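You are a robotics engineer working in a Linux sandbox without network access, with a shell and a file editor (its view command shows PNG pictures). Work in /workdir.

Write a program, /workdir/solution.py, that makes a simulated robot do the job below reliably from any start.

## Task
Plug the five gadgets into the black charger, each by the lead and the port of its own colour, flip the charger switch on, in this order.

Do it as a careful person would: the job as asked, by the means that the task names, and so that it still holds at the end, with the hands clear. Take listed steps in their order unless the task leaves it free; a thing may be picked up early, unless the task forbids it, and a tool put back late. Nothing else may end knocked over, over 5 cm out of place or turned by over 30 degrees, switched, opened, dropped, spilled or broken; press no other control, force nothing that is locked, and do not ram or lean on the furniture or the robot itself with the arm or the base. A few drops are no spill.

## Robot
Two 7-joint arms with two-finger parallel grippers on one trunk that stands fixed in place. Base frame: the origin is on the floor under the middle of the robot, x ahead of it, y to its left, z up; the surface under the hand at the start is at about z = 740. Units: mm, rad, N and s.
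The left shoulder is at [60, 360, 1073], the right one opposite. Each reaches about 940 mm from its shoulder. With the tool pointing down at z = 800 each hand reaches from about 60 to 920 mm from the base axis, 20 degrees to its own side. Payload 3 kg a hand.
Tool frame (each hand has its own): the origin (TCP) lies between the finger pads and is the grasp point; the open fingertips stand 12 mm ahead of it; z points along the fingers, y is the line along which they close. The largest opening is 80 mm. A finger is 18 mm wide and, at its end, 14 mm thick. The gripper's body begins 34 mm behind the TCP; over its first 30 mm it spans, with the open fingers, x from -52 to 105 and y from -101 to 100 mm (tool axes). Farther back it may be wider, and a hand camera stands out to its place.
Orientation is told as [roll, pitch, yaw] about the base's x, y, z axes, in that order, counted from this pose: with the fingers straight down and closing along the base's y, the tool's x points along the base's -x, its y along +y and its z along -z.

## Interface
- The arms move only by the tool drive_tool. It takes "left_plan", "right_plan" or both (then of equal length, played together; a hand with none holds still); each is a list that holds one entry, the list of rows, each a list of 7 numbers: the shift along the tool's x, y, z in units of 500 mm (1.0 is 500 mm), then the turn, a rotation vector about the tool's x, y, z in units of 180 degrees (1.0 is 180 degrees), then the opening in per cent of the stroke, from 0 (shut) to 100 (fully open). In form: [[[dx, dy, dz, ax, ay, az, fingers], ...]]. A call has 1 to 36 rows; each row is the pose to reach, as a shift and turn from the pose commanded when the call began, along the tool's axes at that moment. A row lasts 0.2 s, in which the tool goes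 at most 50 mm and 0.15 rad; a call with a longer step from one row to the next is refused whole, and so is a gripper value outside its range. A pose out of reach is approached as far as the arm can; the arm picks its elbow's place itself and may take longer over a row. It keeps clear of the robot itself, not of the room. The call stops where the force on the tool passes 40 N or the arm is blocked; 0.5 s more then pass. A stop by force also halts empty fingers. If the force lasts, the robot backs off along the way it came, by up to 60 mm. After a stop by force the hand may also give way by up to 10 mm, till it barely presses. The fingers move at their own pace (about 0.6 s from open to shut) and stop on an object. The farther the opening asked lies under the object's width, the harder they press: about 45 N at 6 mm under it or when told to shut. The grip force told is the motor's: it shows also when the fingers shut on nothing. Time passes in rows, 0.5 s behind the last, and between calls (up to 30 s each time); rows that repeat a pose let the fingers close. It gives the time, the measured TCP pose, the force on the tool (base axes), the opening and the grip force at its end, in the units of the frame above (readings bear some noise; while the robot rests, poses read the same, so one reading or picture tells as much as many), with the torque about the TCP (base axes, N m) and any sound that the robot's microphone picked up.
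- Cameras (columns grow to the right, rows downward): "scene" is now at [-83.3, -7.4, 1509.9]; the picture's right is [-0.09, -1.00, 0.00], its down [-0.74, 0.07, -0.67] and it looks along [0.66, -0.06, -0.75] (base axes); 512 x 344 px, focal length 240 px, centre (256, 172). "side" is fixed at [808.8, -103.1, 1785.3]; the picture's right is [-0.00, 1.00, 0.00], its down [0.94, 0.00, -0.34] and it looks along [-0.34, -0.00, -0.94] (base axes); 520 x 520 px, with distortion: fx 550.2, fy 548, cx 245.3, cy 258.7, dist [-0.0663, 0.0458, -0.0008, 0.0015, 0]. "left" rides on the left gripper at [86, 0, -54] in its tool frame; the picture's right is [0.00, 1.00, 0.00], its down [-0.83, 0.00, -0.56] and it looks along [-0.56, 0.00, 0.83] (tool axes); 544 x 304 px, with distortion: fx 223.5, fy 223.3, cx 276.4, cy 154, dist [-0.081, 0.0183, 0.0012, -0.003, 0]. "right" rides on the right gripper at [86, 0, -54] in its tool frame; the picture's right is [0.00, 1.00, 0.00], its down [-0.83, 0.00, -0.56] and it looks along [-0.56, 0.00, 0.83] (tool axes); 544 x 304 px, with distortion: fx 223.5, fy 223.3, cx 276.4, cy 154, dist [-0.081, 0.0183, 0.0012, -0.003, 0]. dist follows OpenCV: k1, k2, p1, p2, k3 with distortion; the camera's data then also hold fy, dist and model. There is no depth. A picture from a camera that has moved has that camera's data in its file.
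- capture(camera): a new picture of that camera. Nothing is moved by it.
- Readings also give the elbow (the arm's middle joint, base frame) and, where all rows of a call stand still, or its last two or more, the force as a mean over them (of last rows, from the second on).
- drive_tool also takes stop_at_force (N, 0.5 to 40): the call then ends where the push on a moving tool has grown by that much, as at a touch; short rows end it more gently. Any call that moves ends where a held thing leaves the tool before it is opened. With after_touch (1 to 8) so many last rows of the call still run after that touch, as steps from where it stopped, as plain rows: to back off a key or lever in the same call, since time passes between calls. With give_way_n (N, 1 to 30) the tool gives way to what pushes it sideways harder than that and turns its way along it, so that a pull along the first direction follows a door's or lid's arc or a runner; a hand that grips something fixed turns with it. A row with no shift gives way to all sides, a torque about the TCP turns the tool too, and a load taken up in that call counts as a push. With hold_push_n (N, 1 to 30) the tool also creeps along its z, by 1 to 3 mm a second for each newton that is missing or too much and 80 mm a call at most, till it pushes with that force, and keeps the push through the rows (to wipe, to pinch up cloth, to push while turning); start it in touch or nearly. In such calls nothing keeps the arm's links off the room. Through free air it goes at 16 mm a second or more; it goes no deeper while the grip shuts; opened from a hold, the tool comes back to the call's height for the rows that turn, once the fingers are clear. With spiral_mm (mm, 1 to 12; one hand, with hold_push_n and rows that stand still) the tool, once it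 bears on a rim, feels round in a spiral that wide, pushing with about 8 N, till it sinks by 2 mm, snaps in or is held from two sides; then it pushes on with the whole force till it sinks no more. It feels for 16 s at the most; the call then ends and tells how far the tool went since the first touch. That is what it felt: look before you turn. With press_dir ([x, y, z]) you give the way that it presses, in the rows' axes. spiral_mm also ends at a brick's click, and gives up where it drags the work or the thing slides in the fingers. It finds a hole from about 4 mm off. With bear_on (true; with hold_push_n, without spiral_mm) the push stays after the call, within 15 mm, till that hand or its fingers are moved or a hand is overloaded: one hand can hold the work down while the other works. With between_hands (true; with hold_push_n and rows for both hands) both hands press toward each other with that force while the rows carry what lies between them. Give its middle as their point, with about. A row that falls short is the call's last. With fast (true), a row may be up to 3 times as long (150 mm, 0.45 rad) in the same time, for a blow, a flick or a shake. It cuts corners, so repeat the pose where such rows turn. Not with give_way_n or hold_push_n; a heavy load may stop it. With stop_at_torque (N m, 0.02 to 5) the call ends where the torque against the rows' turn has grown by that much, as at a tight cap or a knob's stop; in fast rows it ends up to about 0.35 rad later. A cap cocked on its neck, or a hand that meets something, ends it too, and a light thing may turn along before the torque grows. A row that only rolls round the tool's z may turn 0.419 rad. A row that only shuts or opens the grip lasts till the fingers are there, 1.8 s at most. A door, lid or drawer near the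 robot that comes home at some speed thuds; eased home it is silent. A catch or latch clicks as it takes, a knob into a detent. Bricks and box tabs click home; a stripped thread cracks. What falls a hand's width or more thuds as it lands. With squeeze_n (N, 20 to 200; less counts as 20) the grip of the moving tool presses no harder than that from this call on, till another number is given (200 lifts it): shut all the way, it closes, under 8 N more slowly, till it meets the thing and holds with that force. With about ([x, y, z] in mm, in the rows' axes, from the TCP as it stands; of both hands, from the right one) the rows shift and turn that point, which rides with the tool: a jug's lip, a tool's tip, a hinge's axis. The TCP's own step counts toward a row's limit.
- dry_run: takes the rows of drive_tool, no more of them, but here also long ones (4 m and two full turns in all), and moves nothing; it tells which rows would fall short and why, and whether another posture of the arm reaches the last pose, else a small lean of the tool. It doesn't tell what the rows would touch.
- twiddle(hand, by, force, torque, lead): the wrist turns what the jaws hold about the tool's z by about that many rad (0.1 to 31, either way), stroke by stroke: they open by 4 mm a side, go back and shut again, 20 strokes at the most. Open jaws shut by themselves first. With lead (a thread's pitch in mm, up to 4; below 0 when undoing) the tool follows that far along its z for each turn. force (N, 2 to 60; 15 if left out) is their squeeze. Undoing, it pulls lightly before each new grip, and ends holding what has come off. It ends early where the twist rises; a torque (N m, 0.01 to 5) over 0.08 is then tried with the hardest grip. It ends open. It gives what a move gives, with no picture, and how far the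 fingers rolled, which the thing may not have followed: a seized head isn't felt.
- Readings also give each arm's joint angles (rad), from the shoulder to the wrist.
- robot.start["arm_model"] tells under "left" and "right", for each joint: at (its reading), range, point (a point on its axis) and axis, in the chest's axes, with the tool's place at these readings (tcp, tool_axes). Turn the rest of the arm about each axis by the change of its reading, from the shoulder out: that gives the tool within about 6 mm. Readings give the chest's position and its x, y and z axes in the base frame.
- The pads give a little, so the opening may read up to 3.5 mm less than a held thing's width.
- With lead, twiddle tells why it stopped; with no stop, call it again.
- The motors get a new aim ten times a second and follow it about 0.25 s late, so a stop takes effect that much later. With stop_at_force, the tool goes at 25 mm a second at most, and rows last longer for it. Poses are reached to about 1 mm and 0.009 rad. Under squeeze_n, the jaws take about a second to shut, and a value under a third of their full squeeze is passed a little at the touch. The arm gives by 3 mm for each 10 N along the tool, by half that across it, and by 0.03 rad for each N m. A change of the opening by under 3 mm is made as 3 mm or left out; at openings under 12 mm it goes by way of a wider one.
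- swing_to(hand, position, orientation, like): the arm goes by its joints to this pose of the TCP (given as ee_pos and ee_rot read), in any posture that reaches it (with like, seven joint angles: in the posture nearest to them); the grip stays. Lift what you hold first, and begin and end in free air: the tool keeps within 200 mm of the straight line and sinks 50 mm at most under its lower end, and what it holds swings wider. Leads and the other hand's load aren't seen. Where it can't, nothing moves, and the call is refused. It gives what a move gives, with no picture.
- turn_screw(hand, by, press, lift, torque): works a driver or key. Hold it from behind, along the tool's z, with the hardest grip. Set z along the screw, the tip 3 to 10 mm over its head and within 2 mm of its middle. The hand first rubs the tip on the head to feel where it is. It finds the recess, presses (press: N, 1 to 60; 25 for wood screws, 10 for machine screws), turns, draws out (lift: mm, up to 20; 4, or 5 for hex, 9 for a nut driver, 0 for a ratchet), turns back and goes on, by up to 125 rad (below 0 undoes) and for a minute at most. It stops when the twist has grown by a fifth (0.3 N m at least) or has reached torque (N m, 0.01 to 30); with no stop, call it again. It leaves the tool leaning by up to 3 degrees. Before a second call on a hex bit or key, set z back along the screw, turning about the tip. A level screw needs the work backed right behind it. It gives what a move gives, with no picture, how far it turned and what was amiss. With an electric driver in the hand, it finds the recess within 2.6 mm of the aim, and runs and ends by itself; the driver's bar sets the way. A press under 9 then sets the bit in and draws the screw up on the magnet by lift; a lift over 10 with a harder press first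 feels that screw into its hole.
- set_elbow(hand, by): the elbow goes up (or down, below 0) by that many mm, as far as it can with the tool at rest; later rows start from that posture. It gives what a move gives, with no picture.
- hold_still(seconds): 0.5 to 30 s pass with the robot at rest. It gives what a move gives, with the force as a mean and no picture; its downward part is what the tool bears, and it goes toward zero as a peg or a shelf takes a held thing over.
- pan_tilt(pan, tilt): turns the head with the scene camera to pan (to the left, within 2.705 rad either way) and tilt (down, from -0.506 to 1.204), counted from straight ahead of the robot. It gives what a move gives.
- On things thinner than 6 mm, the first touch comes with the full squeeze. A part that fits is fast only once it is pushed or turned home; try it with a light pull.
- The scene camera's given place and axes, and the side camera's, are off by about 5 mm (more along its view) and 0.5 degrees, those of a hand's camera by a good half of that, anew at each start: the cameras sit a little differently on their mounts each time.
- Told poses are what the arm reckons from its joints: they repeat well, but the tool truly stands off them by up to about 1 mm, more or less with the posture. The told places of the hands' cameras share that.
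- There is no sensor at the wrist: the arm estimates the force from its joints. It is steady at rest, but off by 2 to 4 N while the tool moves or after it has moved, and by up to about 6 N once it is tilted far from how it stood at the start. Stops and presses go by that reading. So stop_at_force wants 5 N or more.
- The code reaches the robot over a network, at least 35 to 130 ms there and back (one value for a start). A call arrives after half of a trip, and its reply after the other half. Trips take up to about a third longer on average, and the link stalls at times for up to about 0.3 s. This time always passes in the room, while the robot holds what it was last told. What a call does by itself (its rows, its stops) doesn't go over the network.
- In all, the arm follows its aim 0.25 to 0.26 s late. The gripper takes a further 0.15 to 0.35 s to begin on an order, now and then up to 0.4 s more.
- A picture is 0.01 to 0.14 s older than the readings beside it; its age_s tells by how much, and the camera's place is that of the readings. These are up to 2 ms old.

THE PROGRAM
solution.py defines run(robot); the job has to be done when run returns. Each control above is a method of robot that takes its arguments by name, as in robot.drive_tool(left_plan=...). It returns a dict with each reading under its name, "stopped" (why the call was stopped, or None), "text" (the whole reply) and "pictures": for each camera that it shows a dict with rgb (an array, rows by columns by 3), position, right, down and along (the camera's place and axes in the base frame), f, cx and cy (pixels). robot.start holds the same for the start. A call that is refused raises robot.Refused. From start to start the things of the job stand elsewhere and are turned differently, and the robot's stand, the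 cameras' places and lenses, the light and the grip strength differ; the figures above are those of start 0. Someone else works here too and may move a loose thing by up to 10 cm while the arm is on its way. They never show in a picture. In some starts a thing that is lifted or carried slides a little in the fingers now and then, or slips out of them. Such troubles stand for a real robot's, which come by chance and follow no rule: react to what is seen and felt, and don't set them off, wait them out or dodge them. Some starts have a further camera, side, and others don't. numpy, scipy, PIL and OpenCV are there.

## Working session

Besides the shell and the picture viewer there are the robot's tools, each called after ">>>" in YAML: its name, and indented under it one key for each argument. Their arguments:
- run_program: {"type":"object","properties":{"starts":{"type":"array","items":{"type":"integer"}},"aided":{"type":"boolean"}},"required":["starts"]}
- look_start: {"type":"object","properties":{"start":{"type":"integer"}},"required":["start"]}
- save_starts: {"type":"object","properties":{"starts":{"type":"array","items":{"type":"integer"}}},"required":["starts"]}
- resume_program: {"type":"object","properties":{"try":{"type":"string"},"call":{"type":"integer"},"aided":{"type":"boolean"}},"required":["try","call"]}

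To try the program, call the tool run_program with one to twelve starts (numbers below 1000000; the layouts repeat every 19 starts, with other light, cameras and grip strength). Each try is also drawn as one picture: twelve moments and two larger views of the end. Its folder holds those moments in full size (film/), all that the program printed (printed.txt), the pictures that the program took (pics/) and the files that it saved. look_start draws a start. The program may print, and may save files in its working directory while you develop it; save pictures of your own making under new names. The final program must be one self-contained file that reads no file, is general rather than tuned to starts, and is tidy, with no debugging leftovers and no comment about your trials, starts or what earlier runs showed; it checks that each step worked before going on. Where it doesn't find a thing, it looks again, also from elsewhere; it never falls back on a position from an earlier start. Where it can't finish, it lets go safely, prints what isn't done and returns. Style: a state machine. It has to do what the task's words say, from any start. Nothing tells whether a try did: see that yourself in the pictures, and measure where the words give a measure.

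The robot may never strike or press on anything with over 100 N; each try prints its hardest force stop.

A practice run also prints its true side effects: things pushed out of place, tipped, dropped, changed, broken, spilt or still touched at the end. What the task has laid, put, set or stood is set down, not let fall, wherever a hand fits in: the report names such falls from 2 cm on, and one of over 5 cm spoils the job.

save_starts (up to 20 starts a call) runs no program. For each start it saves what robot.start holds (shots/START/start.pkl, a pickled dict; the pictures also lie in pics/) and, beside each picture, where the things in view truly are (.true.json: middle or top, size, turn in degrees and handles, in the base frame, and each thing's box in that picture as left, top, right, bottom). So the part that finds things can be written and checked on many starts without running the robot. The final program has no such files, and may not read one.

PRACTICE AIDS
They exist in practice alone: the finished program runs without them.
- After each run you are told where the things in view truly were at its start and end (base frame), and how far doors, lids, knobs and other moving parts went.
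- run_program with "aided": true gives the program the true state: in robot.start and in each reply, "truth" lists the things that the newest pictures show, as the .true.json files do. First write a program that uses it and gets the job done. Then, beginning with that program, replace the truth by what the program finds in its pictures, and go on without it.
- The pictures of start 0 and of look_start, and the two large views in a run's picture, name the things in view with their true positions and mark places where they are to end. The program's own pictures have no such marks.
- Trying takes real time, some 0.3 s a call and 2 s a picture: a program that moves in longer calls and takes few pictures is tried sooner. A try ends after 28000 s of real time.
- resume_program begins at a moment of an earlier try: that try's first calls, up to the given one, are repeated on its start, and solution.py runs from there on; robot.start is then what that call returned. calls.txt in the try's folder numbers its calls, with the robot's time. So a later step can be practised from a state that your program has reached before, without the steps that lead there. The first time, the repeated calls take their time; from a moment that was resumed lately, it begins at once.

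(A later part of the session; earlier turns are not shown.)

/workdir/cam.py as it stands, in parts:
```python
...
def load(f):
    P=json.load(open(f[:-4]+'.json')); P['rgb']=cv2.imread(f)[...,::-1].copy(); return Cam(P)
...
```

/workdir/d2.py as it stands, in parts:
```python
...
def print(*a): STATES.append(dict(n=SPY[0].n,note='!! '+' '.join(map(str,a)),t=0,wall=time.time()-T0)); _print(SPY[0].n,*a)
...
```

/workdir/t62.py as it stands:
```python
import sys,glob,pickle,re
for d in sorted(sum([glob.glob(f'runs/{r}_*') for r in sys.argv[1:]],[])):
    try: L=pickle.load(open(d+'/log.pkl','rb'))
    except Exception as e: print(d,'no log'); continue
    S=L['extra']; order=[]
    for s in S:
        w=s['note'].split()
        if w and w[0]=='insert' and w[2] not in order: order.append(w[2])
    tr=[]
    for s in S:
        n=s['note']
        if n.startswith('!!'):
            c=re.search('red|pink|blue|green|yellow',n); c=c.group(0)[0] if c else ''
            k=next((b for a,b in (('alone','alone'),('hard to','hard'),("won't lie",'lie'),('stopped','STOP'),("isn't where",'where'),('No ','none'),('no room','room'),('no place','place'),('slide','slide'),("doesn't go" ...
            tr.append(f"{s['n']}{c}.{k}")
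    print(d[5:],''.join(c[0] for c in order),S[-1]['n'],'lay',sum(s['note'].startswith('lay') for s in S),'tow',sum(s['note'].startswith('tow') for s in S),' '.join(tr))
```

```bash
cd /workdir; cat src/h_plan.py
```

```text
# --------------------------------------------------------------------------- planning

PLUG_OPENING, PUSH_OPENING = 24.0, 36.0
PUSH_LEAN, PUSH_HEIGHT = 40.0, 38.0
PUSH_TIP = 12 * np.sin(np.radians(PUSH_LEAN)) + 9 * np.cos(np.radians(PUSH_LEAN))
LAYING_RUN, CORD = 80.0, 4.0
PORT_SIGHTS = ((-70, 0, 130), (-50, 0, 66), (-60, 22, 95), (-60, -22, 95), (-95, 0, 80))


@dataclass(frozen=True)
class Grasp:
    """How the hand stands to a plug: its angles, and how far along the plug and above the
    table the fingertips are. Fingers that come down askew turn the plug as they shut."""
    lean: float
    roll: float = 0.0
    turn: float = 0.0
    along: float = -5.0
    lift: float = 1.0
    skew: float = 0.0

    @cached_property
    def tips(self):
        half = PLUG_OPENING / 2 + 14
        return box(-9, 9, -half, half, 12, 12) @ Pose(0, 0, 0, self.turn, self.lean,
                                                      self.roll).rotation.T

    def ground(self, near, far=27):
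        """Points under the fingers, within these distances from the plug's middle line."""
        across = np.arange(near, far, 1.5)
        return Frame(self.along, 0, 0, self.skew).to_base(
            grid(np.arange(-10, 11, 2), np.r_[-across, across], [3]).reshape(-1, 3))

    def pose(self, plug):
        (u, v, _), spot = self.tips.mean(axis=0), plug.shifted(self.along, turn=self.skew)
        return Pose.at(spot.to_base([-u, -v, self.lift - self.tips[:, 2].min()]),
                       spot.yaw + self.turn, self.lean, self.roll)


FIRM_GRASPS = [Grasp(24), Grasp(28, along=-8), Grasp(17)]
ANY_GRASPS = [Grasp(lean, roll, turn, along, skew=skew) for skew in (0, 20, -20)
              for roll in (0, 10, -10) for turn in (0, 180) for lean in (15, 0, 28) for along in (-3, 4, -10)]
CORD_GRASPS = [Grasp(lean, 0, turn, 0, 0.3) for lean in (0, 15, 28) for turn in (0, 180)]


class Planner:
    """Finds moves that the arms can make without touching what they shouldn't."""

    def __init__(self, room, arms):
        self.room, self.arms = room, arms

    def nearer_first(self, point):
        return sorted(self.arms, key=lambda arm: -arm.side * point[1])

    def fits(self, arm, poses, opening, margin, **options):
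        return (max(map(arm.strain, poses)) < 0.994
                and self.room.hand_clearance(arm, poses, opening, **options) >= margin)

    def fitting(self, arm, poses, opening, margin=12):
        return [pose for pose in poses if self.fits(arm, [pose], opening, margin)]

    def routes(self, arm, goal, opening):
        """Free paths to a pose, the shortest first."""
        room, ends = self.room, [arm.aim, arm.wound(goal)]
        margin = min([11] + [room.hand_clearance(arm, [pose], opening) for pose in ends]) - 1
        front = room.charger.x if room.charger else np.inf
        paths = {}
        for height, back in itertools.product((0, 130, 200, 290), (-np.inf, 110, 170)):
            limit = front - back if back > 0 else np.inf
            paths[tuple(replace(pose.at_least(room.table + height), x=min(pose.x, limit))
                        for pose in ends)] = None
        for path in sorted(([ends[0], *middle, ends[1]] for middle in paths),
                           key=lambda path: len(between(path, 10, 90))):
            if (max(map(arm.stretch, path[1:])) < max(0.994, arm.stretch(arm.aim) + 0.001)
                    and room.hand_clearance(arm, path, opening) >= margin):
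                yield path[1:]

    def drift(self, colour):
        """The v at which a push brings a gadget to the batten, and how far it can be steered."""
        gap, v, turn = self.room.stance(colour)
        return v + max(gap, 0) * np.tan(np.radians(turn / 2)), 0.15 * gap + 4 if gap > -8 else -1

    def slots(self):
        """For each gadget the v at which it is to be backed: all in a row beside the charger, as
        near as can be to where a push brings them, with more room for those that are carried.
        Once one of a row has its plug, they all keep their places."""
        room, slots = self.room, {}
        for side in (1, -1):
            row = sorted((colour for colour in COLOURS if side * GADGETS[colour].side > 0),
                         key=HALF_LEAD.get)
            if any(map(room.has_plug, row)):
                slots.update({colour: room.charger.to_local(room.backed[colour].origin)[1]
                              for colour in row})
                continue
            natural, play = np.transpose([self.drift(colour) for colour in row])
            halves = np.array([GADGETS[colour].width / 2 + 2 for colour in row])
            packed = CHARGER[2][3] + 2 * np.cumsum(halves) - halves
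            spare = BATTEN[3] - 28 - packed[-1]
            weights = np.array([5.0 if room.is_backed(colour) else 1.0 for colour in row])
            weights[(play < 0) | (side * natural < packed - play)] = 0.05
            gaps, _ = nnls(np.tri(len(row)) * weights[:, None],
                           np.clip(side * natural - packed, 0, spare) * weights)
            gaps = np.append(gaps, spare - gaps.sum())
            for k, colour in enumerate(row):
                if abs(packed[k] + gaps[:k + 1].sum() - side * natural[k]) > max(play[k], 0):
                    margin = min(28, (gaps[k] + gaps[k + 1]) / 2)
                    gaps[k:k + 2] += np.clip(0, margin - gaps[k], gaps[k + 1] - margin) * np.array([1, -1])
                slots[colour] = side * (packed[k] + gaps[:k + 1].sum())
        return slots

    def gadget_sights(self, arm, colour):
        frame = self.room.gadgets[colour]
        return self.fitting(arm, [
            Pose.at(Frame.at(frame.origin, yaw).to_base(point), yaw, lean)
            for yaw in (frame.yaw, 0) for point, lean in (
                ((-85, 0, 150), 0), ((-70, 0, 200), -5), ((-60, 0, 260), -15), ((-150, 0, 260), 0))], 80)

    def stages(self, colour, v):
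        """Where a gadget may be set down: before its slot or, on the way, behind the batten."""
        room = self.room
        gaps = [8, 20] + [BATTEN[0] - BATTEN[1] - GADGETS[colour].depth - 5] * int(
            room.stance(colour)[0] < -8)
        frames = [room.slot(colour, v, gap) for gap in gaps]
        if abs(room.stance(colour)[1] - v) < 4 and abs(room.stance(colour)[2]) < 4:
            return frames[:1] if frames[0].distance(room.gadgets[colour]) > 8 else []
        return frames

    def push(self, arm, colour, v):
        """Poses in which the fingertips push a gadget's face toward its slot, as far as its
        neighbours leave room for the hand, and about how far it then still has to go."""
        room, depth = self.room, GADGETS[colour].depth
        natural, play = self.drift(colour)
        if abs(v - natural) > play:
            return None
        backs = [frame.shifted(depth) for frame in (room.gadgets[colour], room.slot(colour, v))]
        backs = [Pose.at(back.origin, back.yaw) for back in backs]
        frames = [Frame.at(back.position, back.yaw).shifted(-depth)
                  for back in backs[:1] + between(backs, 4, 2)]
        if room.gadget_clearance(colour, frames, without=("batten",)) < -2:
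            return None
        poses = [Pose.at(frame.to_base([-PUSH_TIP, 0, PUSH_HEIGHT]), frame.yaw, PUSH_LEAN)
                 for frame in [frames[0].shifted(-12)] + frames]
        poses.insert(0, poses[0].moved(40 * UP - 20 * heading(poses[0].yaw)))
        clear = list(itertools.takewhile(
            lambda pose: self.fits(arm, [pose], PUSH_OPENING, 2, without=(colour,)), poses))
        return (clear, 4 * (len(poses) - len(clear))) if len(clear) >= min(len(poses), 6) else None

    def carry(self, arm, colour, goal):
        """Poses in which a gadget is approached from above, gripped, carried and set down."""
        gadget, start = GADGETS[colour], self.room.gadgets[colour]
        for hold_yaw, lean, flip in itertools.product(
                gadget.hold_yaws, (0, 12, -12, 24, -24, 28, 34, 40), (0, 180)):
            grip = arm.wound(Pose.at(start.to_base(gadget.hold), start.yaw + hold_yaw + flip, lean))
            turn = goal.yaw - start.yaw + gadget.hold_yaws[0] - hold_yaw
            end = Pose.at(goal.to_base(gadget.hold), grip.yaw + turn, lean)
            if all(self.fits(arm, [pose.moved(45 * UP), pose], 80, 2, without=without)
                   for pose, without in ((grip, ()), (end, (colour,)))):
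                if path := self.carrying_path(arm, colour, grip, end, goal):
                    return [grip.moved(45 * UP), grip] + path
        return None

    def carrying_path(self, arm, colour, grip, end, goal):
        """A path with one corner on which the hand and the gadget in it stay clear: the lowest
        with ample room, or else with the most."""
        def clearance(*poses):
            return self.room.gadget_clearance(colour, [
                self.held(colour, pose, goal.yaw - end.yaw) for pose in between(poses, 8, 5)])

        corners = [end] + [
            replace(grip, x=grip.x + ahead * (end.x - grip.x), y=y + wide,
                    yaw=grip.yaw + turned * (end.yaw - grip.yaw))
            for wide in (0, -20, 20) for ahead, y in ((0, end.y), (1, grip.y), (0.35, end.y))
            for turned in (1, 0.5, 0)]
        options = []
        for lift, corner in itertools.product((16, 56, 70), corners):
            path = [pose.moved(lift * UP) for pose in (grip, corner, end)]
            at_ends = min(clearance(path[0], path[0]), clearance(path[2], path[2]))
            if at_ends > -2 and clearance(path[2], end) > 0:
                room = clearance(*path)
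                if room > min(4, at_ends) - 1 and self.fits(arm, path, 80, 3, without=(colour,)):
                    options.append((room, path + [end]))
                    if room > min(14, at_ends) - 1:
                        break
        return max(options, key=lambda option: option[0])[1] if options else None

    @staticmethod
    def held(colour, pose, turn):
        """The frame of a gadget in the hand, which it is turned from by this much."""
        yaw = pose.yaw + turn
        return Frame.at(pose.position - Frame(0, 0, 0, yaw).to_base(GADGETS[colour].hold), yaw)

    def can_take(self, arm, grasp, plug):
        pose = grasp.pose(plug)
        return arm.stretch(pose) > 0.33 and self.fits(arm, [pose.moved(50 * UP), pose], PLUG_OPENING, 3)

    def can_insert(self, arm, grasp, port):
        seat = self.room.seat(port)
        home = grasp.pose(seat)
        return self.fits(arm, [grasp.pose(seat.shifted(-25)), home,
                               home.moved(-45 * home.rotation[:, 2])], PLUG_OPENING, 1.5)

    def takers(self, port):
        """The arms that can put a plug in a port."""
        return [arm for arm in self.arms if any(self.can_insert(arm, firm, port) for firm in FIRM_GRASPS)]

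    def firm_grasp(self, arm, plug, port):
        """A grasp in which an arm can take a plug and put it in a port, or None."""
        seat = self.room.seat(port)
        for grasp in FIRM_GRASPS:
            turn = arm.wound(grasp.pose(plug)).yaw - arm.wound(grasp.pose(seat)).yaw
            if (abs(turn) < 150 and self.can_insert(arm, grasp, port)
                    and self.can_take(arm, grasp, plug)):
                return grasp
        return None

    def has_room(self, grasp, plug):
        """Whether the fingers come down clear of other plugs."""
        chart = self.room.chart
        return chart.sample(chart.bulk, plug.to_base(grasp.ground(13, 31))).mean() < 0.01

    def loose_grasps(self, arm, plug):
        """Grasps in which an arm can move a plug; those with the least cord under the fingers
        first. The fingers shut above any cord."""
        chart, options = self.room.chart, []
        for grasp in filter(partial(self.has_room, plug=plug), ANY_GRASPS):
            cords = chart.sample(chart.cords, plug.to_base(grasp.ground(10))).mean()
            turn = arm.wound(grasp.pose(plug)).yaw - arm.wound(grasp.pose(self.room.charger)).yaw
            options.append((200 * cords + 2 * abs(grasp.roll) + 0.7 * abs(grasp.skew)
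                            + 0.2 * grasp.turn + 0.5 * max(abs(turn) - 180, 0),
                            replace(grasp, lift=CORD + 0.3) if cords > 0.02 else grasp))
        return (grasp for _, grasp in sorted(options, key=lambda option: option[0])
                if self.can_take(arm, grasp, plug))

    def lies_free(self, plug):
        """Whether no lead lies across a plug or where the fingers have to go."""
        chart = self.room.chart

        def covered(points):
            return np.sum(chart.sample(chart.cords, plug.to_base(points)) > 0.5) > 2

        return self.has_room(FIRM_GRASPS[0], plug) and not (covered(FIRM_GRASPS[0].ground(10.5)) or all(
            covered(grid(np.arange(-20, 27, 1.5), (10.5 * side, 12 * side), [3])) for side in (-1, 1)))

    def plug_sights(self, arm, plug):
        """Poses from which a place on the table shows well; those that cramp the arm come last."""
        poses = [Pose.at(plug.origin + ahead * heading(yaw) + height * UP, yaw, lean)
                 for ahead, height, lean in ((45, 80, -5), (45, 130, -10), (10, 110, 10), (70, 250, -25))
                 for yaw in (plug.yaw, plug.yaw + 180, 0)]
        poses.sort(key=lambda pose: abs(arm.twist(pose)) > 145 or arm.stretch(pose) < 0.34)
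        return self.fitting(arm, poses, PLUG_OPENING, 8)

    def within_lead(self, colour, frame):
        return all(frame.distance(anchor) < 2 * HALF_LEAD[colour] - 120
                   for anchor in self.room.anchors(colour))

    def resting_places(self, port, point, run):
        """Clear places for a plug with a run of its cord behind it, the best first. A hand can put
        the plug in its port from there even if its lead turns it somewhat."""
        room, options = self.room, []
        places = room.charger.to_base(
            grid(np.arange(-290, -79, 15), np.arange(-360, 331, 15), [0]).reshape(-1, 3))
        costs = (4000 * room.chart.clutter(port.colour, places)
                 + 0.25 * np.linalg.norm(places - room.frame(port).origin, axis=1))
        for yaw in (-55, -30, 0, 30, 55):
            ways = places - run * heading(yaw) - point
            bends = np.abs(wrap(np.degrees(np.arctan2(ways[:, 1], ways[:, 0])) - yaw))
            options += [(cost, Frame.at(place, yaw)) for cost, place in zip(
                costs + 0.15 * np.linalg.norm(ways, axis=1) + 0.2 * bends, places)]
        takers = self.takers(port)
        for _, place in sorted(options, key=lambda option: option[0]):
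            behind, turned = place.shifted(-run), [place.shifted(turn=turn) for turn in (-35, 35)]
            if (room.charger.to_local(behind.origin)[0] > TABLE_FRONT + 20
                    and self.within_lead(port.colour, place) and self.within_lead(port.colour, behind)
                    and any(all(taker.strain(FIRM_GRASPS[1].pose(frame)) < 0.97 for frame in turned)
                            and all(self.firm_grasp(taker, frame, port) for frame in turned)
                            for taker in takers)):
                yield place

    def resting_place(self, arm, grasp, plug, port):
        """Where the hand can lay a plug that it holds, or None."""
        return next((place for place in self.resting_places(port, plug.origin, LAYING_RUN)
                     if self.can_take(arm, grasp, place)
                     and self.can_take(arm, grasp, place.shifted(-LAYING_RUN))), None)

    def loose_points(self, colour):
        """The points of a lead, except where it hangs from a port."""
        points = self.room.chart.trace(colour)
        for anchor in self.room.anchors(colour):
            u, v, _ = anchor.to_local(points).T
            points = points[(u < -110) | (np.abs(v) > 35)]
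        return points

    def hiding_place(self, colour, turn):
        """Where a plug that doesn't show may be: by turns where its lead is nearest to the table's
        edge or the gadgets, and where it is thickest."""
        chart, points = self.room.chart, self.loose_points(colour)
        u, v, _ = chart.frame.to_local(points).T
        score = np.max([TABLE_FRONT - u, np.abs(v) - TABLE_HALF, u - 10], axis=0)
        if turn % 2 and not self.room.at_edge(points).any():
            score = chart.sample(cv2.blur(chart.leads[colour], (11, 11)), points)
        return points[np.argmax(score)] if len(points) else None

    def runs(self, colour, ends):
        """Points of a lead, and how far along it each is from the nearest of some ends."""
        points = self.loose_points(colour)[::2]
        if not len(points):
            return points, np.zeros(0)
        hops = np.linalg.norm(points[:, None] - points, axis=2)
        starts = [np.argmin(np.linalg.norm(points - end, axis=1)) for end in ends]
        return points, dijkstra(hops + 2 * (hops - 12).clip(0), indices=starts, min_only=True)

    def cord_spots(self, colour, points, runs, best, play):
        """Where a cord can be pinched alone, within some play of the best run from its end: the
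        frames along the cord with their runs, the best first. They keep well away from leads that
        are plugged in, for those may run on unseen beneath it."""
        chart, yaws, flaws = self.room.chart, range(-90, 90, 15), []
        for yaw in yaws:
            on, beside = (points[:, None] + Frame(0, 0, 0, yaw).to_base(offsets) * [1, 1, 0]
                          for offsets in (grid(np.arange(-9, 10, 3), [0], [0]).reshape(-1, 3),
                                          CORD_GRASPS[0].ground(8)))
            flaws.append(100 * (1 - chart.sample(chart.leads[colour], on).mean(axis=1))
                         + 900 * chart.sample(chart.cords + 2 * chart.bulk, beside).mean(axis=1))
        flaw, turn = np.min(flaws, axis=0), np.argmin(flaws, axis=0)
        room = chart.distance_to_others(colour, points)
        usable = ((np.abs(runs - best) < play) & (flaw < 160) & (room > (26 if self.room.plugged else 12))
                  & (chart.frame.to_local(points)[:, 0] > TABLE_FRONT + 18))
        for miss in self.room.misses:
            usable &= np.linalg.norm(points - miss.origin, axis=1) > 40
        order, spots = np.argsort(np.abs(runs - best) + 4 * (35 - room).clip(0) + flaw), []
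        for k in order[usable[order]]:
            spot = Frame(*points[k, :2], self.room.table, yaws[turn[k]])
            if all(spot.distance(other) > 11 for other, _ in spots):
                spots.append((spot, runs[k]))
        return spots

    def hoists(self, arm, spot, end, length, goal, way, tether=lambda pose: pose):
        """Grasps and paths by which a cord, pinched at a spot, is peeled off the table till a
        length of it hangs free, and is laid out again, pointing a way, with the pinch at a goal.
        On an even slope down, no strand gets slack enough to curl."""
        def arc(pose, foot):
            return [tether(pose.moved((1 - np.cos(angle)) * (foot - pose.position) * [1, 1, 0]
                                      + np.sin(angle) * (length + spare) * UP))
                    for angle, spare in zip(np.radians([25, 55, 90]), (-30, -15, 35))]

        def slope(pose, run):
            return [tether(pose.moved(out * heading(way) + height * UP))
                    for out, height in ((run, length + 35), (run, length - 10), (0, 15))]

        def hangs_clear(start, stop):
            points = np.linspace((start.position + stop.position) / 2, stop.position, 12)
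            return all(self.room.clearance(points * [1, 1, 0] + (self.room.table + z) * UP, 45) > 0
                       for z in (45, 120, 195))

        for grasp in CORD_GRASPS if self.plug_sights(arm, spot) else ():
            first, last = (arm.wound(grasp.pose(frame)) for frame in (spot, goal))
            if abs(first.yaw - last.yaw) > 170 or not self.can_take(arm, grasp, spot):
                continue
            ups = [arc(first, spot.origin + share * (end - spot.origin)) for share in (0.9, 0.5, 0.1)]
            downs = [slope(last, share * length) for share in (1.0, 0.85, 0.7, 0.55)]
            paths = (up + down for down in downs if self.fits(arm, down, 80, 3) for up in ups
                     if hangs_clear(up[-1], down[0]) and self.fits(arm, [first] + up + down, 0, 3))
            if path := next(paths, None):
                yield grasp, spot, path

    def middle_lane(self, arm, colour):
        """The lane within an arm's reach in which a lead has its plugs on clear ground before the
        charger."""
        charger, length = self.room.charger, HALF_LEAD[colour] - 8
        places = grid(np.arange(-215, -169, 15), np.arange(-165, 81, 15), [0]).reshape(-1, 3)
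        costs = (8000 * self.room.chart.clutter(colour, charger.to_base(places), 33)
                 + np.linalg.norm((places - [-185, -60, 0]) * [1, 0.5, 0], axis=1)
                 + [1000 * (arm.stretch(Pose.at(top)) > 0.96)
                    for top in charger.to_base(places + (length + 75) * UP)])
        u, v, _ = places[np.argmin(costs)]
        return charger.shifted(u, v, -np.degrees(np.arccos((u + 255) / length))).shifted(-length)

    def lane_hoists(self, arm, colour, plugs, lane):
        """Ways to lift a whole lead by its bend and lay it in a lane. There are none if the bend
        stands on edge, for the lead would then come down twisted."""
        half, plugs = HALF_LEAD[colour] + 13, [plug.origin for plug in plugs]
        points, runs = self.runs(colour, plugs)
        bend, at_edge = points[np.abs(runs - half) < 50, :2], self.room.at_edge(points).any()
        if len(plugs) == 2 and len(bend) >= 10 and not at_edge and (
                np.linalg.eigvalsh(np.cov(bend.T)) < np.square([6.5, 21])).all():
            return
        for spot, run in self.cord_spots(colour, points, runs, half, 130 if at_edge else 175):
            across = lane.shifted(turn=-np.copysign(90, spot.to_local(points.mean(axis=0))[1]))
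            yield from self.hoists(arm, spot, np.mean(plugs, axis=0), half + abs(half - run) + 15,
                                   across, lane.yaw)

    def end_hoists(self, arm, port, end, turn):
        """Ways to lift a plug by its cord and lay it in the open, by turns from farther along the
        cord. If it hangs over the table's edge, all that doesn't show of the cord hangs with it."""
        room, colour, length = self.room, port.colour, 2 * HALF_LEAD[port.colour] - 40
        places = list(itertools.islice(self.resting_places(port, end, 100), 0, 40, 8))
        spots = self.cord_spots(colour, *self.runs(colour, [end]), 70 + 45 * (turn % 3), 200)
        anchors = room.anchors(colour)
        for (spot, run), place in itertools.product(spots, places):
            if anchors and room.at_edge(end):
                run = max(run, length - spot.distance(anchors[0]))
            along = place.shifted(PLUG_HALF - run - 30, turn=180 * (spot.to_local(end)[0] < 0))
            if room.charger.to_local(along.origin)[0] > TABLE_FRONT + 15:
                yield from self.hoists(arm, spot, end, run + 30, along, place.yaw,
                                       partial(self.tethered, anchors, length - run))

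    @staticmethod
    def tethered(anchors, length, pose):
        """A pose, drawn in as far as a cord of some length from the anchors requires."""
        for anchor in anchors:
            rise = min(pose.z - anchor.z, 0.85 * length)
            out = (pose.position - anchor.origin) * [1, 1, 0]
            out *= min(1, np.sqrt(length ** 2 - rise ** 2) / np.linalg.norm(out))
            pose = pose.moved(anchor.origin + out + rise * UP - pose.position)
        return pose

    def switch_presses(self):
        """Arms and poses in which the shut fingers touch only the switch's far end, the best first."""
        point, options = self.room.charger.to_base(SWITCH + [10, 0, 2]), []
        for arm, yaw, lean in itertools.product(self.arms, (0, -15, -30, -45, -60, -75, -90, 90),
                                                (-24, -12, 12, 18, 24, 32, 40)):
            pose = Pose(0, 0, 0, yaw, lean)
            tips = box(-9, 9, -14, 14, 12, 12) @ pose.rotation.T
            tips = tips[tips[:, 2] < tips[:, 2].min() + 1]
            pose = pose.moved(point - tips[tips[:, 0] < tips[:, 0].min() + 1].mean(axis=0))
            path = [pose.moved(30 * UP), pose.moved(-5 * UP)]
            room = self.room.hand_clearance(arm, path, 0, fingers=False)
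            if arm.strain(pose) < 0.98 and room > 0:
                options.append((0.1 * abs(lean) + 20 * arm.strain(pose) - min(room, 15), arm, pose))
        return [option[1:] for option in sorted(options, key=lambda option: option[0])]
```

```bash
cd /workdir; ls runs | tail -14; timeout 200 python3 t62.py 033 | cut -c1-260 | head -70; cat tl.py
```

```text
031_start1065
032_start1065
033_start1080
033_start1082
033_start1083
033_start1084
033_start1087
033_start1088
033_start1089
033_start1091
033_start1092
033_start1093
033_start1095
033_start1098
033_start1080 pbgyr 947 lay 2 tow 0 106y.slide 166y.slide 947.All is plugged in and 
033_start1082 pbgyr 881 lay 3 tow 0 881.All is plugged in and 
033_start1083 pbyrg 780 lay 1 tow 0 780.All is plugged in and 
033_start1084 pbgyr 812 lay 2 tow 0 812.All is plugged in and 
033_start1087 pbgyr 2284 lay 4 tow 0 30p.Gadgets not found: pin 58p.Gadgets not found: pin 86p.Gadgets not found: pin 114p.Gadgets not found: pin 142p.Gadgets not found: pin 277p.where 509.The left hand has no f 768.it found no way there; 1062p.where 1364.The 
033_start1088 pbgyr 833 lay 2 tow 0 88y.The yellow gadget met  833.All is plugged in and 
033_start1089 pbyrg 802 lay 4 tow 0 802.All is plugged in and 
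033_start1091 pbgyr 855 lay 2 tow 1 271p.alone 290p.alone 855.All is plugged in and 
033_start1092 pbrgy 918 lay 3 tow 0 113p.The pink gadget met so 130p.slide 141p.slide 918.All is plugged in and 
033_start1093 pbyrg 781 lay 2 tow 0 781.All is plugged in and 
033_start1095 pbgyr 789 lay 1 tow 0 789.All is plugged in and 
033_start1098 pbgyr 849 lay 1 tow 0 849.All is plugged in and 
import sys,glob,pickle,numpy as np
def find(r): return sorted(glob.glob(f'runs/*{r}'))[-1]
def tl(r,a=0,b=99999):
    L=pickle.load(open(find(r)+'/log.pkl','rb')); 
    print(' | '.join(f"{s['n']} {s['note'].replace(' port of the charger','C').replace(' gadget','G').replace('the ','').replace(', 740','').replace(', ',',')}" for s in L['extra'] if a<=s['n']<=b and s['note'].strip() not in('arrange','choose'))[:int(sys.argv[4]) if len(sys.argv)>4 else 2500], 'wall',round(L['extra'][-1]['wall']))
def calls(r,a,b):
    L=pickle.load(open(find(r)+'/log.pkl','rb'))
    for n,name,kw,o in L['calls']:
        if a<=n<=b:
            if name=='drive_tool':
                h='left' if 'left_plan' in kw else 'right'; rows=kw[h+'_plan'][0]
                print(n,h[0],len(rows),o[h+'_ee_pos'],np.degrees(o[h+'_ee_rot']).round(1),'F',o[h+'_contact_force'],'w',o[h+'_grip_width'],(o['stopped'] or '')[:75])
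            elif name=='dry_run' and 'fall short' in o['text']: print(n,o['text'][:200])
            elif name=='capture': print(n,'cap')
if __name__=='__main__':
    if sys.argv[1]=='c': calls(sys.argv[2],int(sys.argv[3]),int(sys.argv[4]))
    else: tl(sys.argv[1],*map(int,sys.argv[2:4]))
```

```bash
cd /workdir; cat src/g_room.py
```

```text
# --------------------------------------------------------------------------- the room

@dataclass(frozen=True)
class Port:
    colour: str
    on_charger: bool

    def __str__(self):
        return f"the {self.colour} " + ("port of the charger" if self.on_charger else "gadget")


# The two ports of each lead; the one on the left is plugged in first.
PORTS = [Port(colour, on_charger) for colour, gadget in GADGETS.items()
         for on_charger in (gadget.side < 0, gadget.side > 0)]


def seat_in(frame):
    """The frame of a plug that is home in the port with this frame."""
    return Frame.at(frame.to_base([-PLUG_HALF, 0, PORT_HEIGHT - PLUG_AXIS]), frame.yaw)


class Chart:
    """A map of the leads on the table, as they were last seen from above."""
    CELL = 1.5

    def __init__(self, charger):
        self.frame = charger
        self.local = grid(np.arange(TABLE_FRONT + 9, 0, self.CELL),
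                          np.arange(8 - TABLE_HALF, TABLE_HALF - 8, self.CELL), [3])[:, :, 0]
        self.points = charger.to_base(self.local)
        self.leads = {colour: np.zeros(self.points.shape[:2], np.float32) for colour in COLOURS}
        self.update([], [])

    def update(self, views, screens):
        """Take each place from the view that shows it most steeply, and not at its very side."""
        least = np.full(self.points.shape[:2], 1.4)
        for view, screen in zip(views, screens):
            sight = view.origin - self.points
            slant = np.linalg.norm(sight[..., :2], axis=2) / sight[..., 2]
            shown = view.sample(~screen, self.points) > 0.9
            inner = cv2.erode(view.camera.inside.astype(np.uint8), np.ones((1, 31)), borderValue=0)
            best = shown & (view.sample(inner, self.points) > 0.9) & (slant < least)
            least[best] = slant[best]
            for colour, layer in view.cords(self.points, shown).items():
                self.leads[colour][best] = layer[best]
        self.cords = np.max(list(self.leads.values()), axis=0)
        self.bulk = self.thick(self.cords)

    @staticmethod
    def thick(layer):
        """What is left of a layer without its single cords."""
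        return cv2.morphologyEx(layer, cv2.MORPH_OPEN,
                                cv2.getStructuringElement(cv2.MORPH_ELLIPSE, (7, 7)))

    def sample(self, layer, points):
        cells = ((self.frame.to_local(points) - self.local[0, 0])[..., :2] / self.CELL).round()
        cells = cells.astype(int)
        return layer[tuple(np.moveaxis(cells.clip(0, np.subtract(layer.shape, 1)), -1, 0))]

    def others(self, colour):
        return self.cords - self.leads[colour]

    def trace(self, colour):
        """The points of a lead, without stray patches of its colour."""
        shown = cv2.blur(self.leads[colour], (2, 2)) > 0.45
        _, parts = cv2.connectedComponents(cv2.dilate(shown.astype(np.uint8), np.ones((17, 17))))
        sizes = np.bincount(parts[shown], minlength=parts.max() + 1)
        return self.points[shown & (sizes[parts] > max(40, 0.2 * sizes.max()))]

    def buried(self, colour):
        """How much of the other leads lies in gaps of a lead, and so on top of it."""
        own = self.leads[colour]
        gaps = np.max([np.minimum(np.roll(own, (i, j), (0, 1)), np.roll(own, (-i, -j), (0, 1)))
                       for i in range(8) for j in range(-7, 8)], axis=0)
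        return float(np.sum((gaps > 0.5) & (self.others(colour) > 0.5)))

    def distance_to_others(self, colour, points):
        others = cv2.blur(self.others(colour), (3, 3)) > 0.5
        distances = cv2.distanceTransform((~others).astype(np.uint8), cv2.DIST_L2, 3)
        return self.sample(distances, points) * self.CELL

    def clutter(self, colour, points, spread=21):
        """How much of the leads lies around points; the given colour counts less."""
        layer = cv2.GaussianBlur(self.cords - 0.75 * self.leads[colour], (0, 0), spread / self.CELL)
        return self.sample(layer, points)


class Room:
    """What is known of the things on the table, and the space that they take."""

    def __init__(self):
        self.table = 740.0
        self.charger = None
        self.gadgets = {}
        self.backed = {}
        self.sockets = {}
        self.queue = list(FIRST_LEADS)
        self.plugged = set()
        self.chart = None
        self.misses = []

    def things(self):
        """For each thing its frame and its boxes, the plugs in it included."""
        things = {colour: (frame, GADGETS[colour].boxes) for colour, frame in self.gadgets.items()}
        if self.charger:
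            things.update(charger=(self.charger, CHARGER), batten=(self.charger, (BATTEN,)))
        for port in self.plugged:
            name, v = ("charger", self.sockets[port.colour]) if port.on_charger else (port.colour, 0)
            frame, boxes = things[name]
            things[name] = frame, boxes + (tuple(np.add(SEATED_PLUG, (0, 0, v, v, 0, 0))),)
        return things

    def frame(self, port):
        if port.on_charger:
            return self.charger.shifted(dv=self.sockets[port.colour])
        return self.gadgets[port.colour]

    def seat(self, port):
        return seat_in(self.frame(port))

    def slot(self, colour, v, gap=0.0):
        """The frame of a gadget that stands with its back to the batten."""
        return self.charger.shifted(BATTEN[0] - GADGETS[colour].depth - gap, v)

    def stance(self, colour):
        """A gadget's gap to the batten, the v of its back, and its turn."""
        frame = self.gadgets[colour]
        u, v, _ = self.charger.to_local(frame.to_base([GADGETS[colour].depth, 0, 0]))
        return BATTEN[0] - u, v, wrap(frame.yaw - self.charger.yaw)

    def has_plug(self, colour):
        return Port(colour, False) in self.plugged

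    def is_backed(self, colour):
        """Whether a gadget still stands where it was felt to meet the batten."""
        frame, felt = self.gadgets[colour], self.backed.get(colour)
        return felt is not None and frame.distance(felt) < 7 and abs(wrap(frame.yaw - felt.yaw)) < 6

    def clearance(self, points, radii=0.0, without=()):
        """How far balls stay from the nearest thing; below zero if they are in it."""
        radii = np.broadcast_to(radii, len(points))
        low = points[:, 2] - radii < self.table + 250
        points, radii, least = points[low], radii[low], 30.0
        for name, (frame, boxes) in self.things().items():
            if name in without:
                continue
            local, limits = frame.to_local(points), np.reshape(boxes, (-1, 3, 2))
            near = (np.maximum(limits[..., 0].min(axis=0) - local, local - limits[..., 1].max(axis=0))
                    .max(axis=1) - radii < least)
            if near.any():
                out = np.maximum(limits[:, None, :, 0] - local[near],
                                 local[near] - limits[:, None, :, 1])
                distance = np.linalg.norm(out.clip(0), axis=2) + out.max(axis=2).clip(None, 0)
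                least = min(least, float((distance - radii[near]).min()))
        return least

    def hand_clearance(self, arm, poses, opening, without=(), fingers=True):
        path = poses[:1] + between(poses, 20, 10)
        points, radii = map(np.concatenate, zip(*[arm.balls(pose, opening, fingers)
                                                  for pose in path]))
        lowest = min(np.min(hand_points(0)[1] @ pose.rotation[2]) + pose.z for pose in path)
        return min(self.clearance(points, radii, without), lowest - self.table - 8)

    def gadget_clearance(self, colour, frames, without=()):
        points = np.vstack([frame.to_base(GADGETS[colour].points) for frame in frames])
        return self.clearance(points, without=(colour, *without))

    def screen(self, view, point=None, without=()):
        """Mask of what the fingers and the things cover; with a point, only of those things
        that may stand in front of it."""
        solids = []
        for name, (frame, boxes) in self.things().items():
            for limits in boxes[name in without:]:
                if point is not None and name not in without:
                    ends = frame.to_local([view.origin, point])[:, :2]
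                    if ((ends < limits[0:4:2]).all(axis=0) | (ends > limits[1:4:2]).all(axis=0)).any():
                        continue
                if limits[1] > 0 or point is None:
                    solids.append(frame.to_base(box(*limits)))
        return view.cover(solids, grow=1) | ~view.clear

    def fit_gadget(self, views, colour, frame, reaches=(10, 5, 2, 1)):
        """Fit a gadget from a guess. Keeps the fit, and returns the share that is confirmed."""
        self.gadgets[colour] = frame
        middle = frame.to_base([GADGETS[colour].depth / 2, 0, 0])
        screens = [self.screen(view, middle, (colour,)) for view in views]
        self.gadgets[colour], confirmed = fit_outline(views, frame, [GADGETS[colour].base], colour,
                                                      screens, reaches)
        return confirmed

    def in_sight(self, views, colour):
        """Whether any of the views has a good part of a gadget's place in sight, from near by."""
        frame = self.gadgets[colour]
        face = frame.to_base(grid([0], np.linspace(-30, 30, 7), np.linspace(5, 40, 5))[0])
        return any(abs(view.origin[1] - frame.y) < 280
                   and view.sample(~self.screen(view, frame.origin, (colour,)), face).mean() > 0.8
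                   for view in views)

    def astray(self, views, colour):
        """Whether a patch of a gadget's colour, far bigger than a plug, shows among the leads."""
        for view in views:
            patches = cv2.erode(view.paint[colour] * ~self.screen(view), np.ones((15, 15)))
            if np.sum(view.sample(patches, self.chart.points + 40 * UP) > 0.5) > 60:
                return True
        return False

    def still_there(self, views, colour):
        """Whether a gadget stands where it was. If it has only shifted, its frame follows."""
        known = self.gadgets[colour]
        confirmed = self.fit_gadget(views, colour, known, (8, 4, 2))
        fit = self.gadgets[colour]
        if confirmed < 0.5 or (fit.distance(known) < 6 and abs(wrap(fit.yaw - known.yaw)) < 5):
            self.gadgets[colour] = known
        return confirmed >= 0.5

    def find_gadgets(self, views):
        """Find the gadgets that aren't where they were. Returns those that aren't found; they keep
        their last places."""
        known = dict(self.gadgets)
        lost = [colour for colour in COLOURS if not (colour in known and self.still_there(views, colour))]
        places = grid(np.arange(350, 1080, 6), np.arange(-700, 700, 6), [self.table])[:, :, 0]
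        peaks = {}
        for colour in lost:
            votes, looks = 0, 1
            for view, height in itertools.product(views, (12, 40)):
                paint = cv2.morphologyEx(view.paint[colour], cv2.MORPH_OPEN, np.ones((4, 4)))
                votes = votes + view.sample(paint * view.clear, places + height * UP)
                looks = looks + view.sample(view.clear, places + height * UP)
            votes, peaks[colour] = cv2.blur(votes / looks, (9, 9)), []
            for _ in range(3):
                middle = places.reshape(-1, 3)[np.argmax(votes)]
                votes[np.linalg.norm(places - middle, axis=2) < 100] = 0
                peaks[colour].append(Frame.at(middle, 0).shifted(-GADGETS[colour].depth / 2))
            self.gadgets[colour] = peaks[colour][0]
        lost = [colour for colour in lost if self.search_gadget(views, colour, peaks[colour]) < 0.35]
        self.gadgets.update({colour: known[colour] for colour in lost if colour in known})
        return lost

    def search_gadget(self, views, colour, places):
        """Fit a gadget from guesses around its likely places, and keep the best."""
        half, fits = GADGETS[colour].depth / 2, []
        for rough, (du, dv) in itertools.product(places, ((0, 0), (18, 0), (-18, 0), (0, 18), (0, -18))):
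            for turn in (-28, 0, 28):
                self.fit_gadget(views, colour, rough.shifted(half + du, dv, turn).shifted(-half),
                                (14, 8, 4))
                fits.append((self.fit_gadget(views, colour, self.gadgets[colour], (3, 1.5)),
                             self.gadgets[colour]))
            confirmed, self.gadgets[colour] = max(fits, key=lambda fit: fit[0])
            if confirmed > 0.55:
                break
        return confirmed

    def read_rings(self, view):
        """Learn the v of the charger's port of each colour. True if all the rings show clearly."""
        angles = np.linspace(0, 2 * np.pi, 12, endpoint=False)
        ring = np.column_stack([0 * angles, 9 * np.cos(angles), 9 * np.sin(angles) + PORT_HEIGHT])
        points = self.charger.to_base(ring + np.outer(SOCKETS, [0, 1, 0])[:, None])
        shares = np.array([view.sample(view.paint[colour], points).mean(axis=1) for colour in COLOURS])
        colours, order = linear_sum_assignment(shares, maximize=True)
        if np.sum(shares[colours, order] > 0.3) >= 4:
            self.sockets = dict(zip(COLOURS, SOCKETS[order]))
        return bool(self.sockets)

    def plugs_in(self, view, colour, centre, radius):
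        """The plugs that lie on the table near a point, as (score, frame), where the chart has a
        lead of their colour."""
        chart, body = self.chart, grid(np.arange(-24, 11, 2), (-2, 0, 2), [3])
        own = chart.leads[colour] - chart.others(colour)
        return [(score, frame) for score, frame
                in find_plugs(view, PLUG_PAINT[colour], self.screen(view), centre, radius)
                if score > 0.55 and chart.sample(own, frame.to_base(body)).mean() > 0.05]

    def chart_leads(self, views, afresh=False):
        if afresh:
            self.chart = Chart(self.charger)
        self.chart.update(views, [self.screen(view) for view in views])

    def loose_plugs(self, views, colour):
        """The frames of as many plugs on the table as are still to go in, if they show."""
        middle = self.charger.to_base([TABLE_FRONT / 2, 0, 0])
        plugs = distinct([plug for view in views
                          for plug in self.plugs_in(view, colour, middle, TABLE_HALF)])
        return [frame for _, frame in plugs[:2 - len(self.anchors(colour))]]

    def at_edge(self, points):
        u, v, _ = self.charger.to_local(points).T
        return (u < TABLE_FRONT + 15) | (np.abs(v) > TABLE_HALF - 15)

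    def lane(self, colour):
        """The frame of the bend of a lead in its lane, or in the next one that is free."""
        side = GADGETS[colour].side
        row = [other for other in self.queue[::-1] + [colour] if GADGETS[other].side == side]
        return self.charger.shifted(*LANES[side][row.index(colour)])

    def enqueue(self, colour):
        """Give a lead its turn before the others of its side, which wait farther out."""
        if colour not in self.queue:
            self.queue.insert(len(FIRST_LEADS), colour)

    def in_lane(self, colour, play):
        u, v, _ = self.lane(colour).to_local(self.chart.trace(colour)).T
        return len(u) > 0 and np.mean((np.abs(v) < play) & (u < HALF_LEAD[colour] + 110)) > 0.85

    def lane_clutter(self, colour):
        """How much of the other leads lies in a lead's lane."""
        points = self.lane(colour).to_base(grid(np.arange(-20, HALF_LEAD[colour] + 40, 2),
                                                np.arange(-40, 41, 2), [0]))
        return self.chart.sample(self.chart.others(colour), points).mean()

    def anchors(self, colour):
        """The frames of the ports in which a lead is plugged."""
        return [self.frame(port) for port in self.plugged if port.colour == colour]

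    def plug_share(self, view, port):
        """How much of the place of a port's plug has its colour, or None if the place is hidden."""
        points = self.seat(port).to_base(grid(np.arange(-20, -1, 2), (-2.5, 0, 2.5), [PLUG_AXIS]))
        paint = PLUG_PAINT[port.colour]
        shown = view.sample(view.clear & ~view.foreign(paint), points) > 0.9
        return view.sample(view.paint[paint], points)[shown].mean() if shown.mean() > 0.4 else None

    def lamp_lit(self, view):
        """Whether the charger's lamp stands out from the black around it."""
        steps = np.arange(-9, 9.1, 0.5)
        light = view.sample(view.rgb[..., 1] * view.clear,
                            self.charger.to_base(LAMP + grid(steps, steps, [0])[:, :, 0]))
        return np.percentile(light, 98) > 1.6 * np.median(light) + 30
```

```bash
cd /workdir; cat src/c_shapes.py; python3 tl.py 033_start1087 440 800 3000; python3 tl.py c 033_start1087 455 515 | grep -v "fall short" | cut -c1-220
```

```text
# --------------------------------------------------------------------------- shapes

PORT_HEIGHT = 27.8
RING = (6.1, 12.0)                   # inner and outer radius of a port's ring
PAD = (9.5, -5.5, 9.4, 8.75)         # a pad's front, rear, depth and half width

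SOCKETS = np.arange(-2, 3) * 38.0    # v of the charger's ports
SWITCH, LAMP = np.array([43.4, -70.3, 60.0]), np.array([42.0, -40.0, 55.0])
CHARGER = ((0, 76, -101, 101, 0, 55), (28, 58, -81, -60, 55, 63), (41, 64, -128, 128, 0, 8))
BATTEN = (87, 106, -468, 468, 0, 42)  # in the charger's frame
TABLE_FRONT, TABLE_HALF = -342.0, 650.0

PLUG_HALF, PLUG_AXIS, PIN = 14.0, 6.0, 9.0
PLUG_BODY = rounded(-PLUG_HALF, PLUG_HALF, -6, 6, 0, 12, 2.0)
SEATED_PLUG = (-42, 0, -6, 6, 15, PORT_HEIGHT + 6)  # in its port's frame
PLUG_TAIL = np.vstack([box(-14, -14, -3.5, 3.5, 2.5, 9.5), box(-25, -25, -2.5, 2.5, 3.5, 8.5)])


@dataclass(frozen=True)
class Gadget:
    """A gadget: its coloured base, the boxes (u, v and z limits) of what stands on it, how
    it is held from above, and its side of the charger."""
    depth: float
    width: float
    height: float
    upper: tuple
    hold: tuple                      # the point between the pads
    hold_width: float
    hold_yaws: tuple                 # 0: the pads take its sides, 90: its front and back
    side: int

    @cached_property
    def base(self):
        return rounded(*self.boxes[0], 6.3)

    @cached_property
    def boxes(self):
        return ((0, self.depth, -self.width / 2, self.width / 2, 0, self.height),) + self.upper

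    @cached_property
    def points(self):
        return np.vstack([surface(limits) for limits in self.boxes])


GADGETS = {
    "blue": Gadget(88, 83, 50, ((40, 86, -40, 40, 50, 144), (10, 34, 4, 28, 50, 150),
                                (-6, 26, 12, 20, 150, 212), (12, 34, -30, -8, 50, 57)),
                   (63, -14, 128), 46, (90,), 1),
    "pink": Gadget(77, 72, 49, ((23, 63, -19, 19, 49, 168), (7, 42, -20, 20, 128, 170)),
                   (38, 0, 149), 40, (0,), 1),
    "yellow": Gadget(70.5, 84, 128, ((-4, 0, -34, 34, 50, 66),), (35.3, 0, 111), 70.5, (90,), -1),
    "green": Gadget(75, 70, 49, ((8, 68, -27, 27, 49, 150), (-18, 68, -17, 17, 148, 169)),
                    (37, 0, 160), 34, (0,), -1),
    "red": Gadget(78, 78, 45, ((33, 47, -7, 7, 45, 100), (33, 47, -49, 49, 122, 174),
                               (33, 47, -42, 42, 106, 190), (33, 47, -26, 26, 99, 197)),
                  (40, 0, 183), 12, (90, 55, 125, 40, 140), -1),
}


# How far the bend of a lead that lies doubled is from its plugs.
HALF_LEAD = {"pink": 211, "blue": 260, "yellow": 234, "red": 294, "green": 245}

# The lanes in which the leads wait for their turn, by the side of their gadgets: the u and v of
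# the bend in the charger's frame, and the way the plugs point. They are filled from the outside
# and emptied from the inside, so that no lead ever has to be drawn from under another.
LANES = {-1: ((-295, 552, -2), (-300, 448, 5), (-305, 343, 12)),
         1: ((-295, -295, 48), (-300, -58, 25))}

# The leads that wait on the right, where the cords of all the others will come to lie.
FIRST_LEADS = ("pink", "blue")


def finger_solids(opening):
    solids = []
    for side in (-1, 1):
        def slab(half, near, far, z):
            return box(-half, half, side * (opening / 2 + near), side * (opening / 2 + far), z, z)
        solids += [np.vstack([slab(9, 0, 14, 10), slab(9, 0, 15, -6)]),
                   np.vstack([slab(9, 7, 17, -5), slab(11, 17, 28, -34)])]
    return solids
509 !! The left hand has no free path. | 509 recover  | 511 survey  | 768 !! it found no way there; nothing moved | 768 recover  | 770 survey  wall 4289
510 l 3 [313.3, 447.2, 792.7] [ 0.   0.  94.9] F [-0.9, -2.5, -0.3] w 80.2 
511 l 6 [313.3, 447.2, 792.7] [ 0.   0.  94.9] F [-0.8, -2.4, -0.2] w 80.2 
```

```bash
cd /workdir; python3 - <<'E'
import pickle,glob,numpy as np
L=pickle.load(open('runs/033_start1087/log.pkl','rb'))
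print(' | '.join(f"{s['n']} {s['note'][:40]}" for s in L['extra'] if 270<=s['n']<=1500))
last=None
for n,name,kw,o in L['calls']:
    if 385<=n<=800 and name!='dry_run':
        if name=='capture': print(n,'cap'); continue
        h='left'
        print(n,name[:6],o.get(h+'_ee_pos'),np.degrees(o[h+'_ee_rot']).round(0) if h+'_ee_rot' in o else '',o.get('left_joint angles'),o.get('left_elbow'), (o.get('stopped') or '')[:50], 'OOR' if 'out of reach' in o.get('text','') else '')
E
```

```text
277 !! The pink gadget isn't where it was. | 277 recover  | 278 survey  | 306 arrange  | 306 choose  | 306 sort  | 314 shelve red 2 | 330 sort  | 336 shelve yellow 2 | 353 sort  | 509 !! The left hand has no free path. | 509 recover  | 511 survey  | 768 !! it found no way there; nothing moved | 768 recover  | 770 survey  | 1054 arrange  | 1054 choose  | 1054 sort  | 1062 !! The pink gadget isn't where it was. | 1062 recover  | 1063 survey  | 1091 arrange  | 1091 choose  | 1091 sort  | 1099 shelve green 2 | 1099 pick the green port of the charger [314, | 1110 lay the green port of the charger [317,  | 1116 sort  | 1125 shelve green 2 | 1125 pick the green port of the charger [355, | 1136 lay the green port of the charger [358,  | 1142 sort  | 1151 shelve green 2 | 1170 sort  | 1179 choose  | 1179 sort  | 1188 shelve pink 2 | 1205 sort  | 1211 shelve blue 2 | 1228 sort  | 1364 !! The right hand has no free path. | 1364 recover  | 1366 survey 
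411 set_el [313.3, 447.2, 792.7] [ 0.  0. 95.] [-0.956, 0.087, 0.368, 3.033, -0.845, 0.042, 1.911] [144.0, 428.1, 1381.0]  OOR
452 set_el [313.3, 447.2, 792.7] [ 0.  0. 95.] [-0.956, 0.087, 0.368, 3.033, -0.845, 0.042, 1.911] [144.0, 428.1, 1381.0]  OOR
481 set_el [313.3, 447.2, 792.7] [ 0.  0. 95.] [-0.956, 0.087, 0.368, 3.033, -0.845, 0.042, 1.911] [144.0, 428.1, 1381.0]  OOR
510 drive_ [313.3, 447.2, 792.7] [ 0.  0. 95.] [-0.956, 0.087, 0.368, 3.033, -0.845, 0.042, 1.911] [144.0, 428.1, 1381.0]  OOR
511 drive_ [313.3, 447.2, 792.7] [ 0.  0. 95.] [-0.956, 0.087, 0.368, 3.033, -0.845, 0.042, 1.911] [144.0, 428.1, 1381.0]  OOR
560 set_el [313.3, 447.2, 792.7] [ 0.  0. 95.] [-0.956, 0.087, 0.368, 3.033, -0.845, 0.042, 1.911] [144.0, 428.1, 1381.0]  OOR
609 set_el [313.3, 447.2, 792.7] [ 0.  0. 95.] [-0.956, 0.087, 0.368, 3.033, -0.845, 0.042, 1.911] [144.0, 428.1, 1381.0]  OOR
670 set_el [313.3, 447.2, 792.7] [ 0.  0. 95.] [-0.956, 0.087, 0.368, 3.033, -0.845, 0.042, 1.911] [144.0, 428.1, 1381.0]  OOR
719 set_el [313.3, 447.2, 792.7] [ 0.  0. 95.] [-0.956, 0.087, 0.368, 3.033, -0.845, 0.042, 1.911] [144.0, 428.1, 1381.0]  OOR
769 drive_ [313.3, 447.2, 792.7] [ 0.  0. 95.] [-0.956, 0.087, 0.368, 3.033, -0.845, 0.042, 1.911] [144.0, 428.1, 1381.0]  OOR
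770 drive_ [313.3, 447.2, 792.7] [ 0.  0. 95.] [-0.956, 0.087, 0.368, 3.033, -0.845, 0.042, 1.911] [144.0, 428.1, 1381.0]  OOR
```

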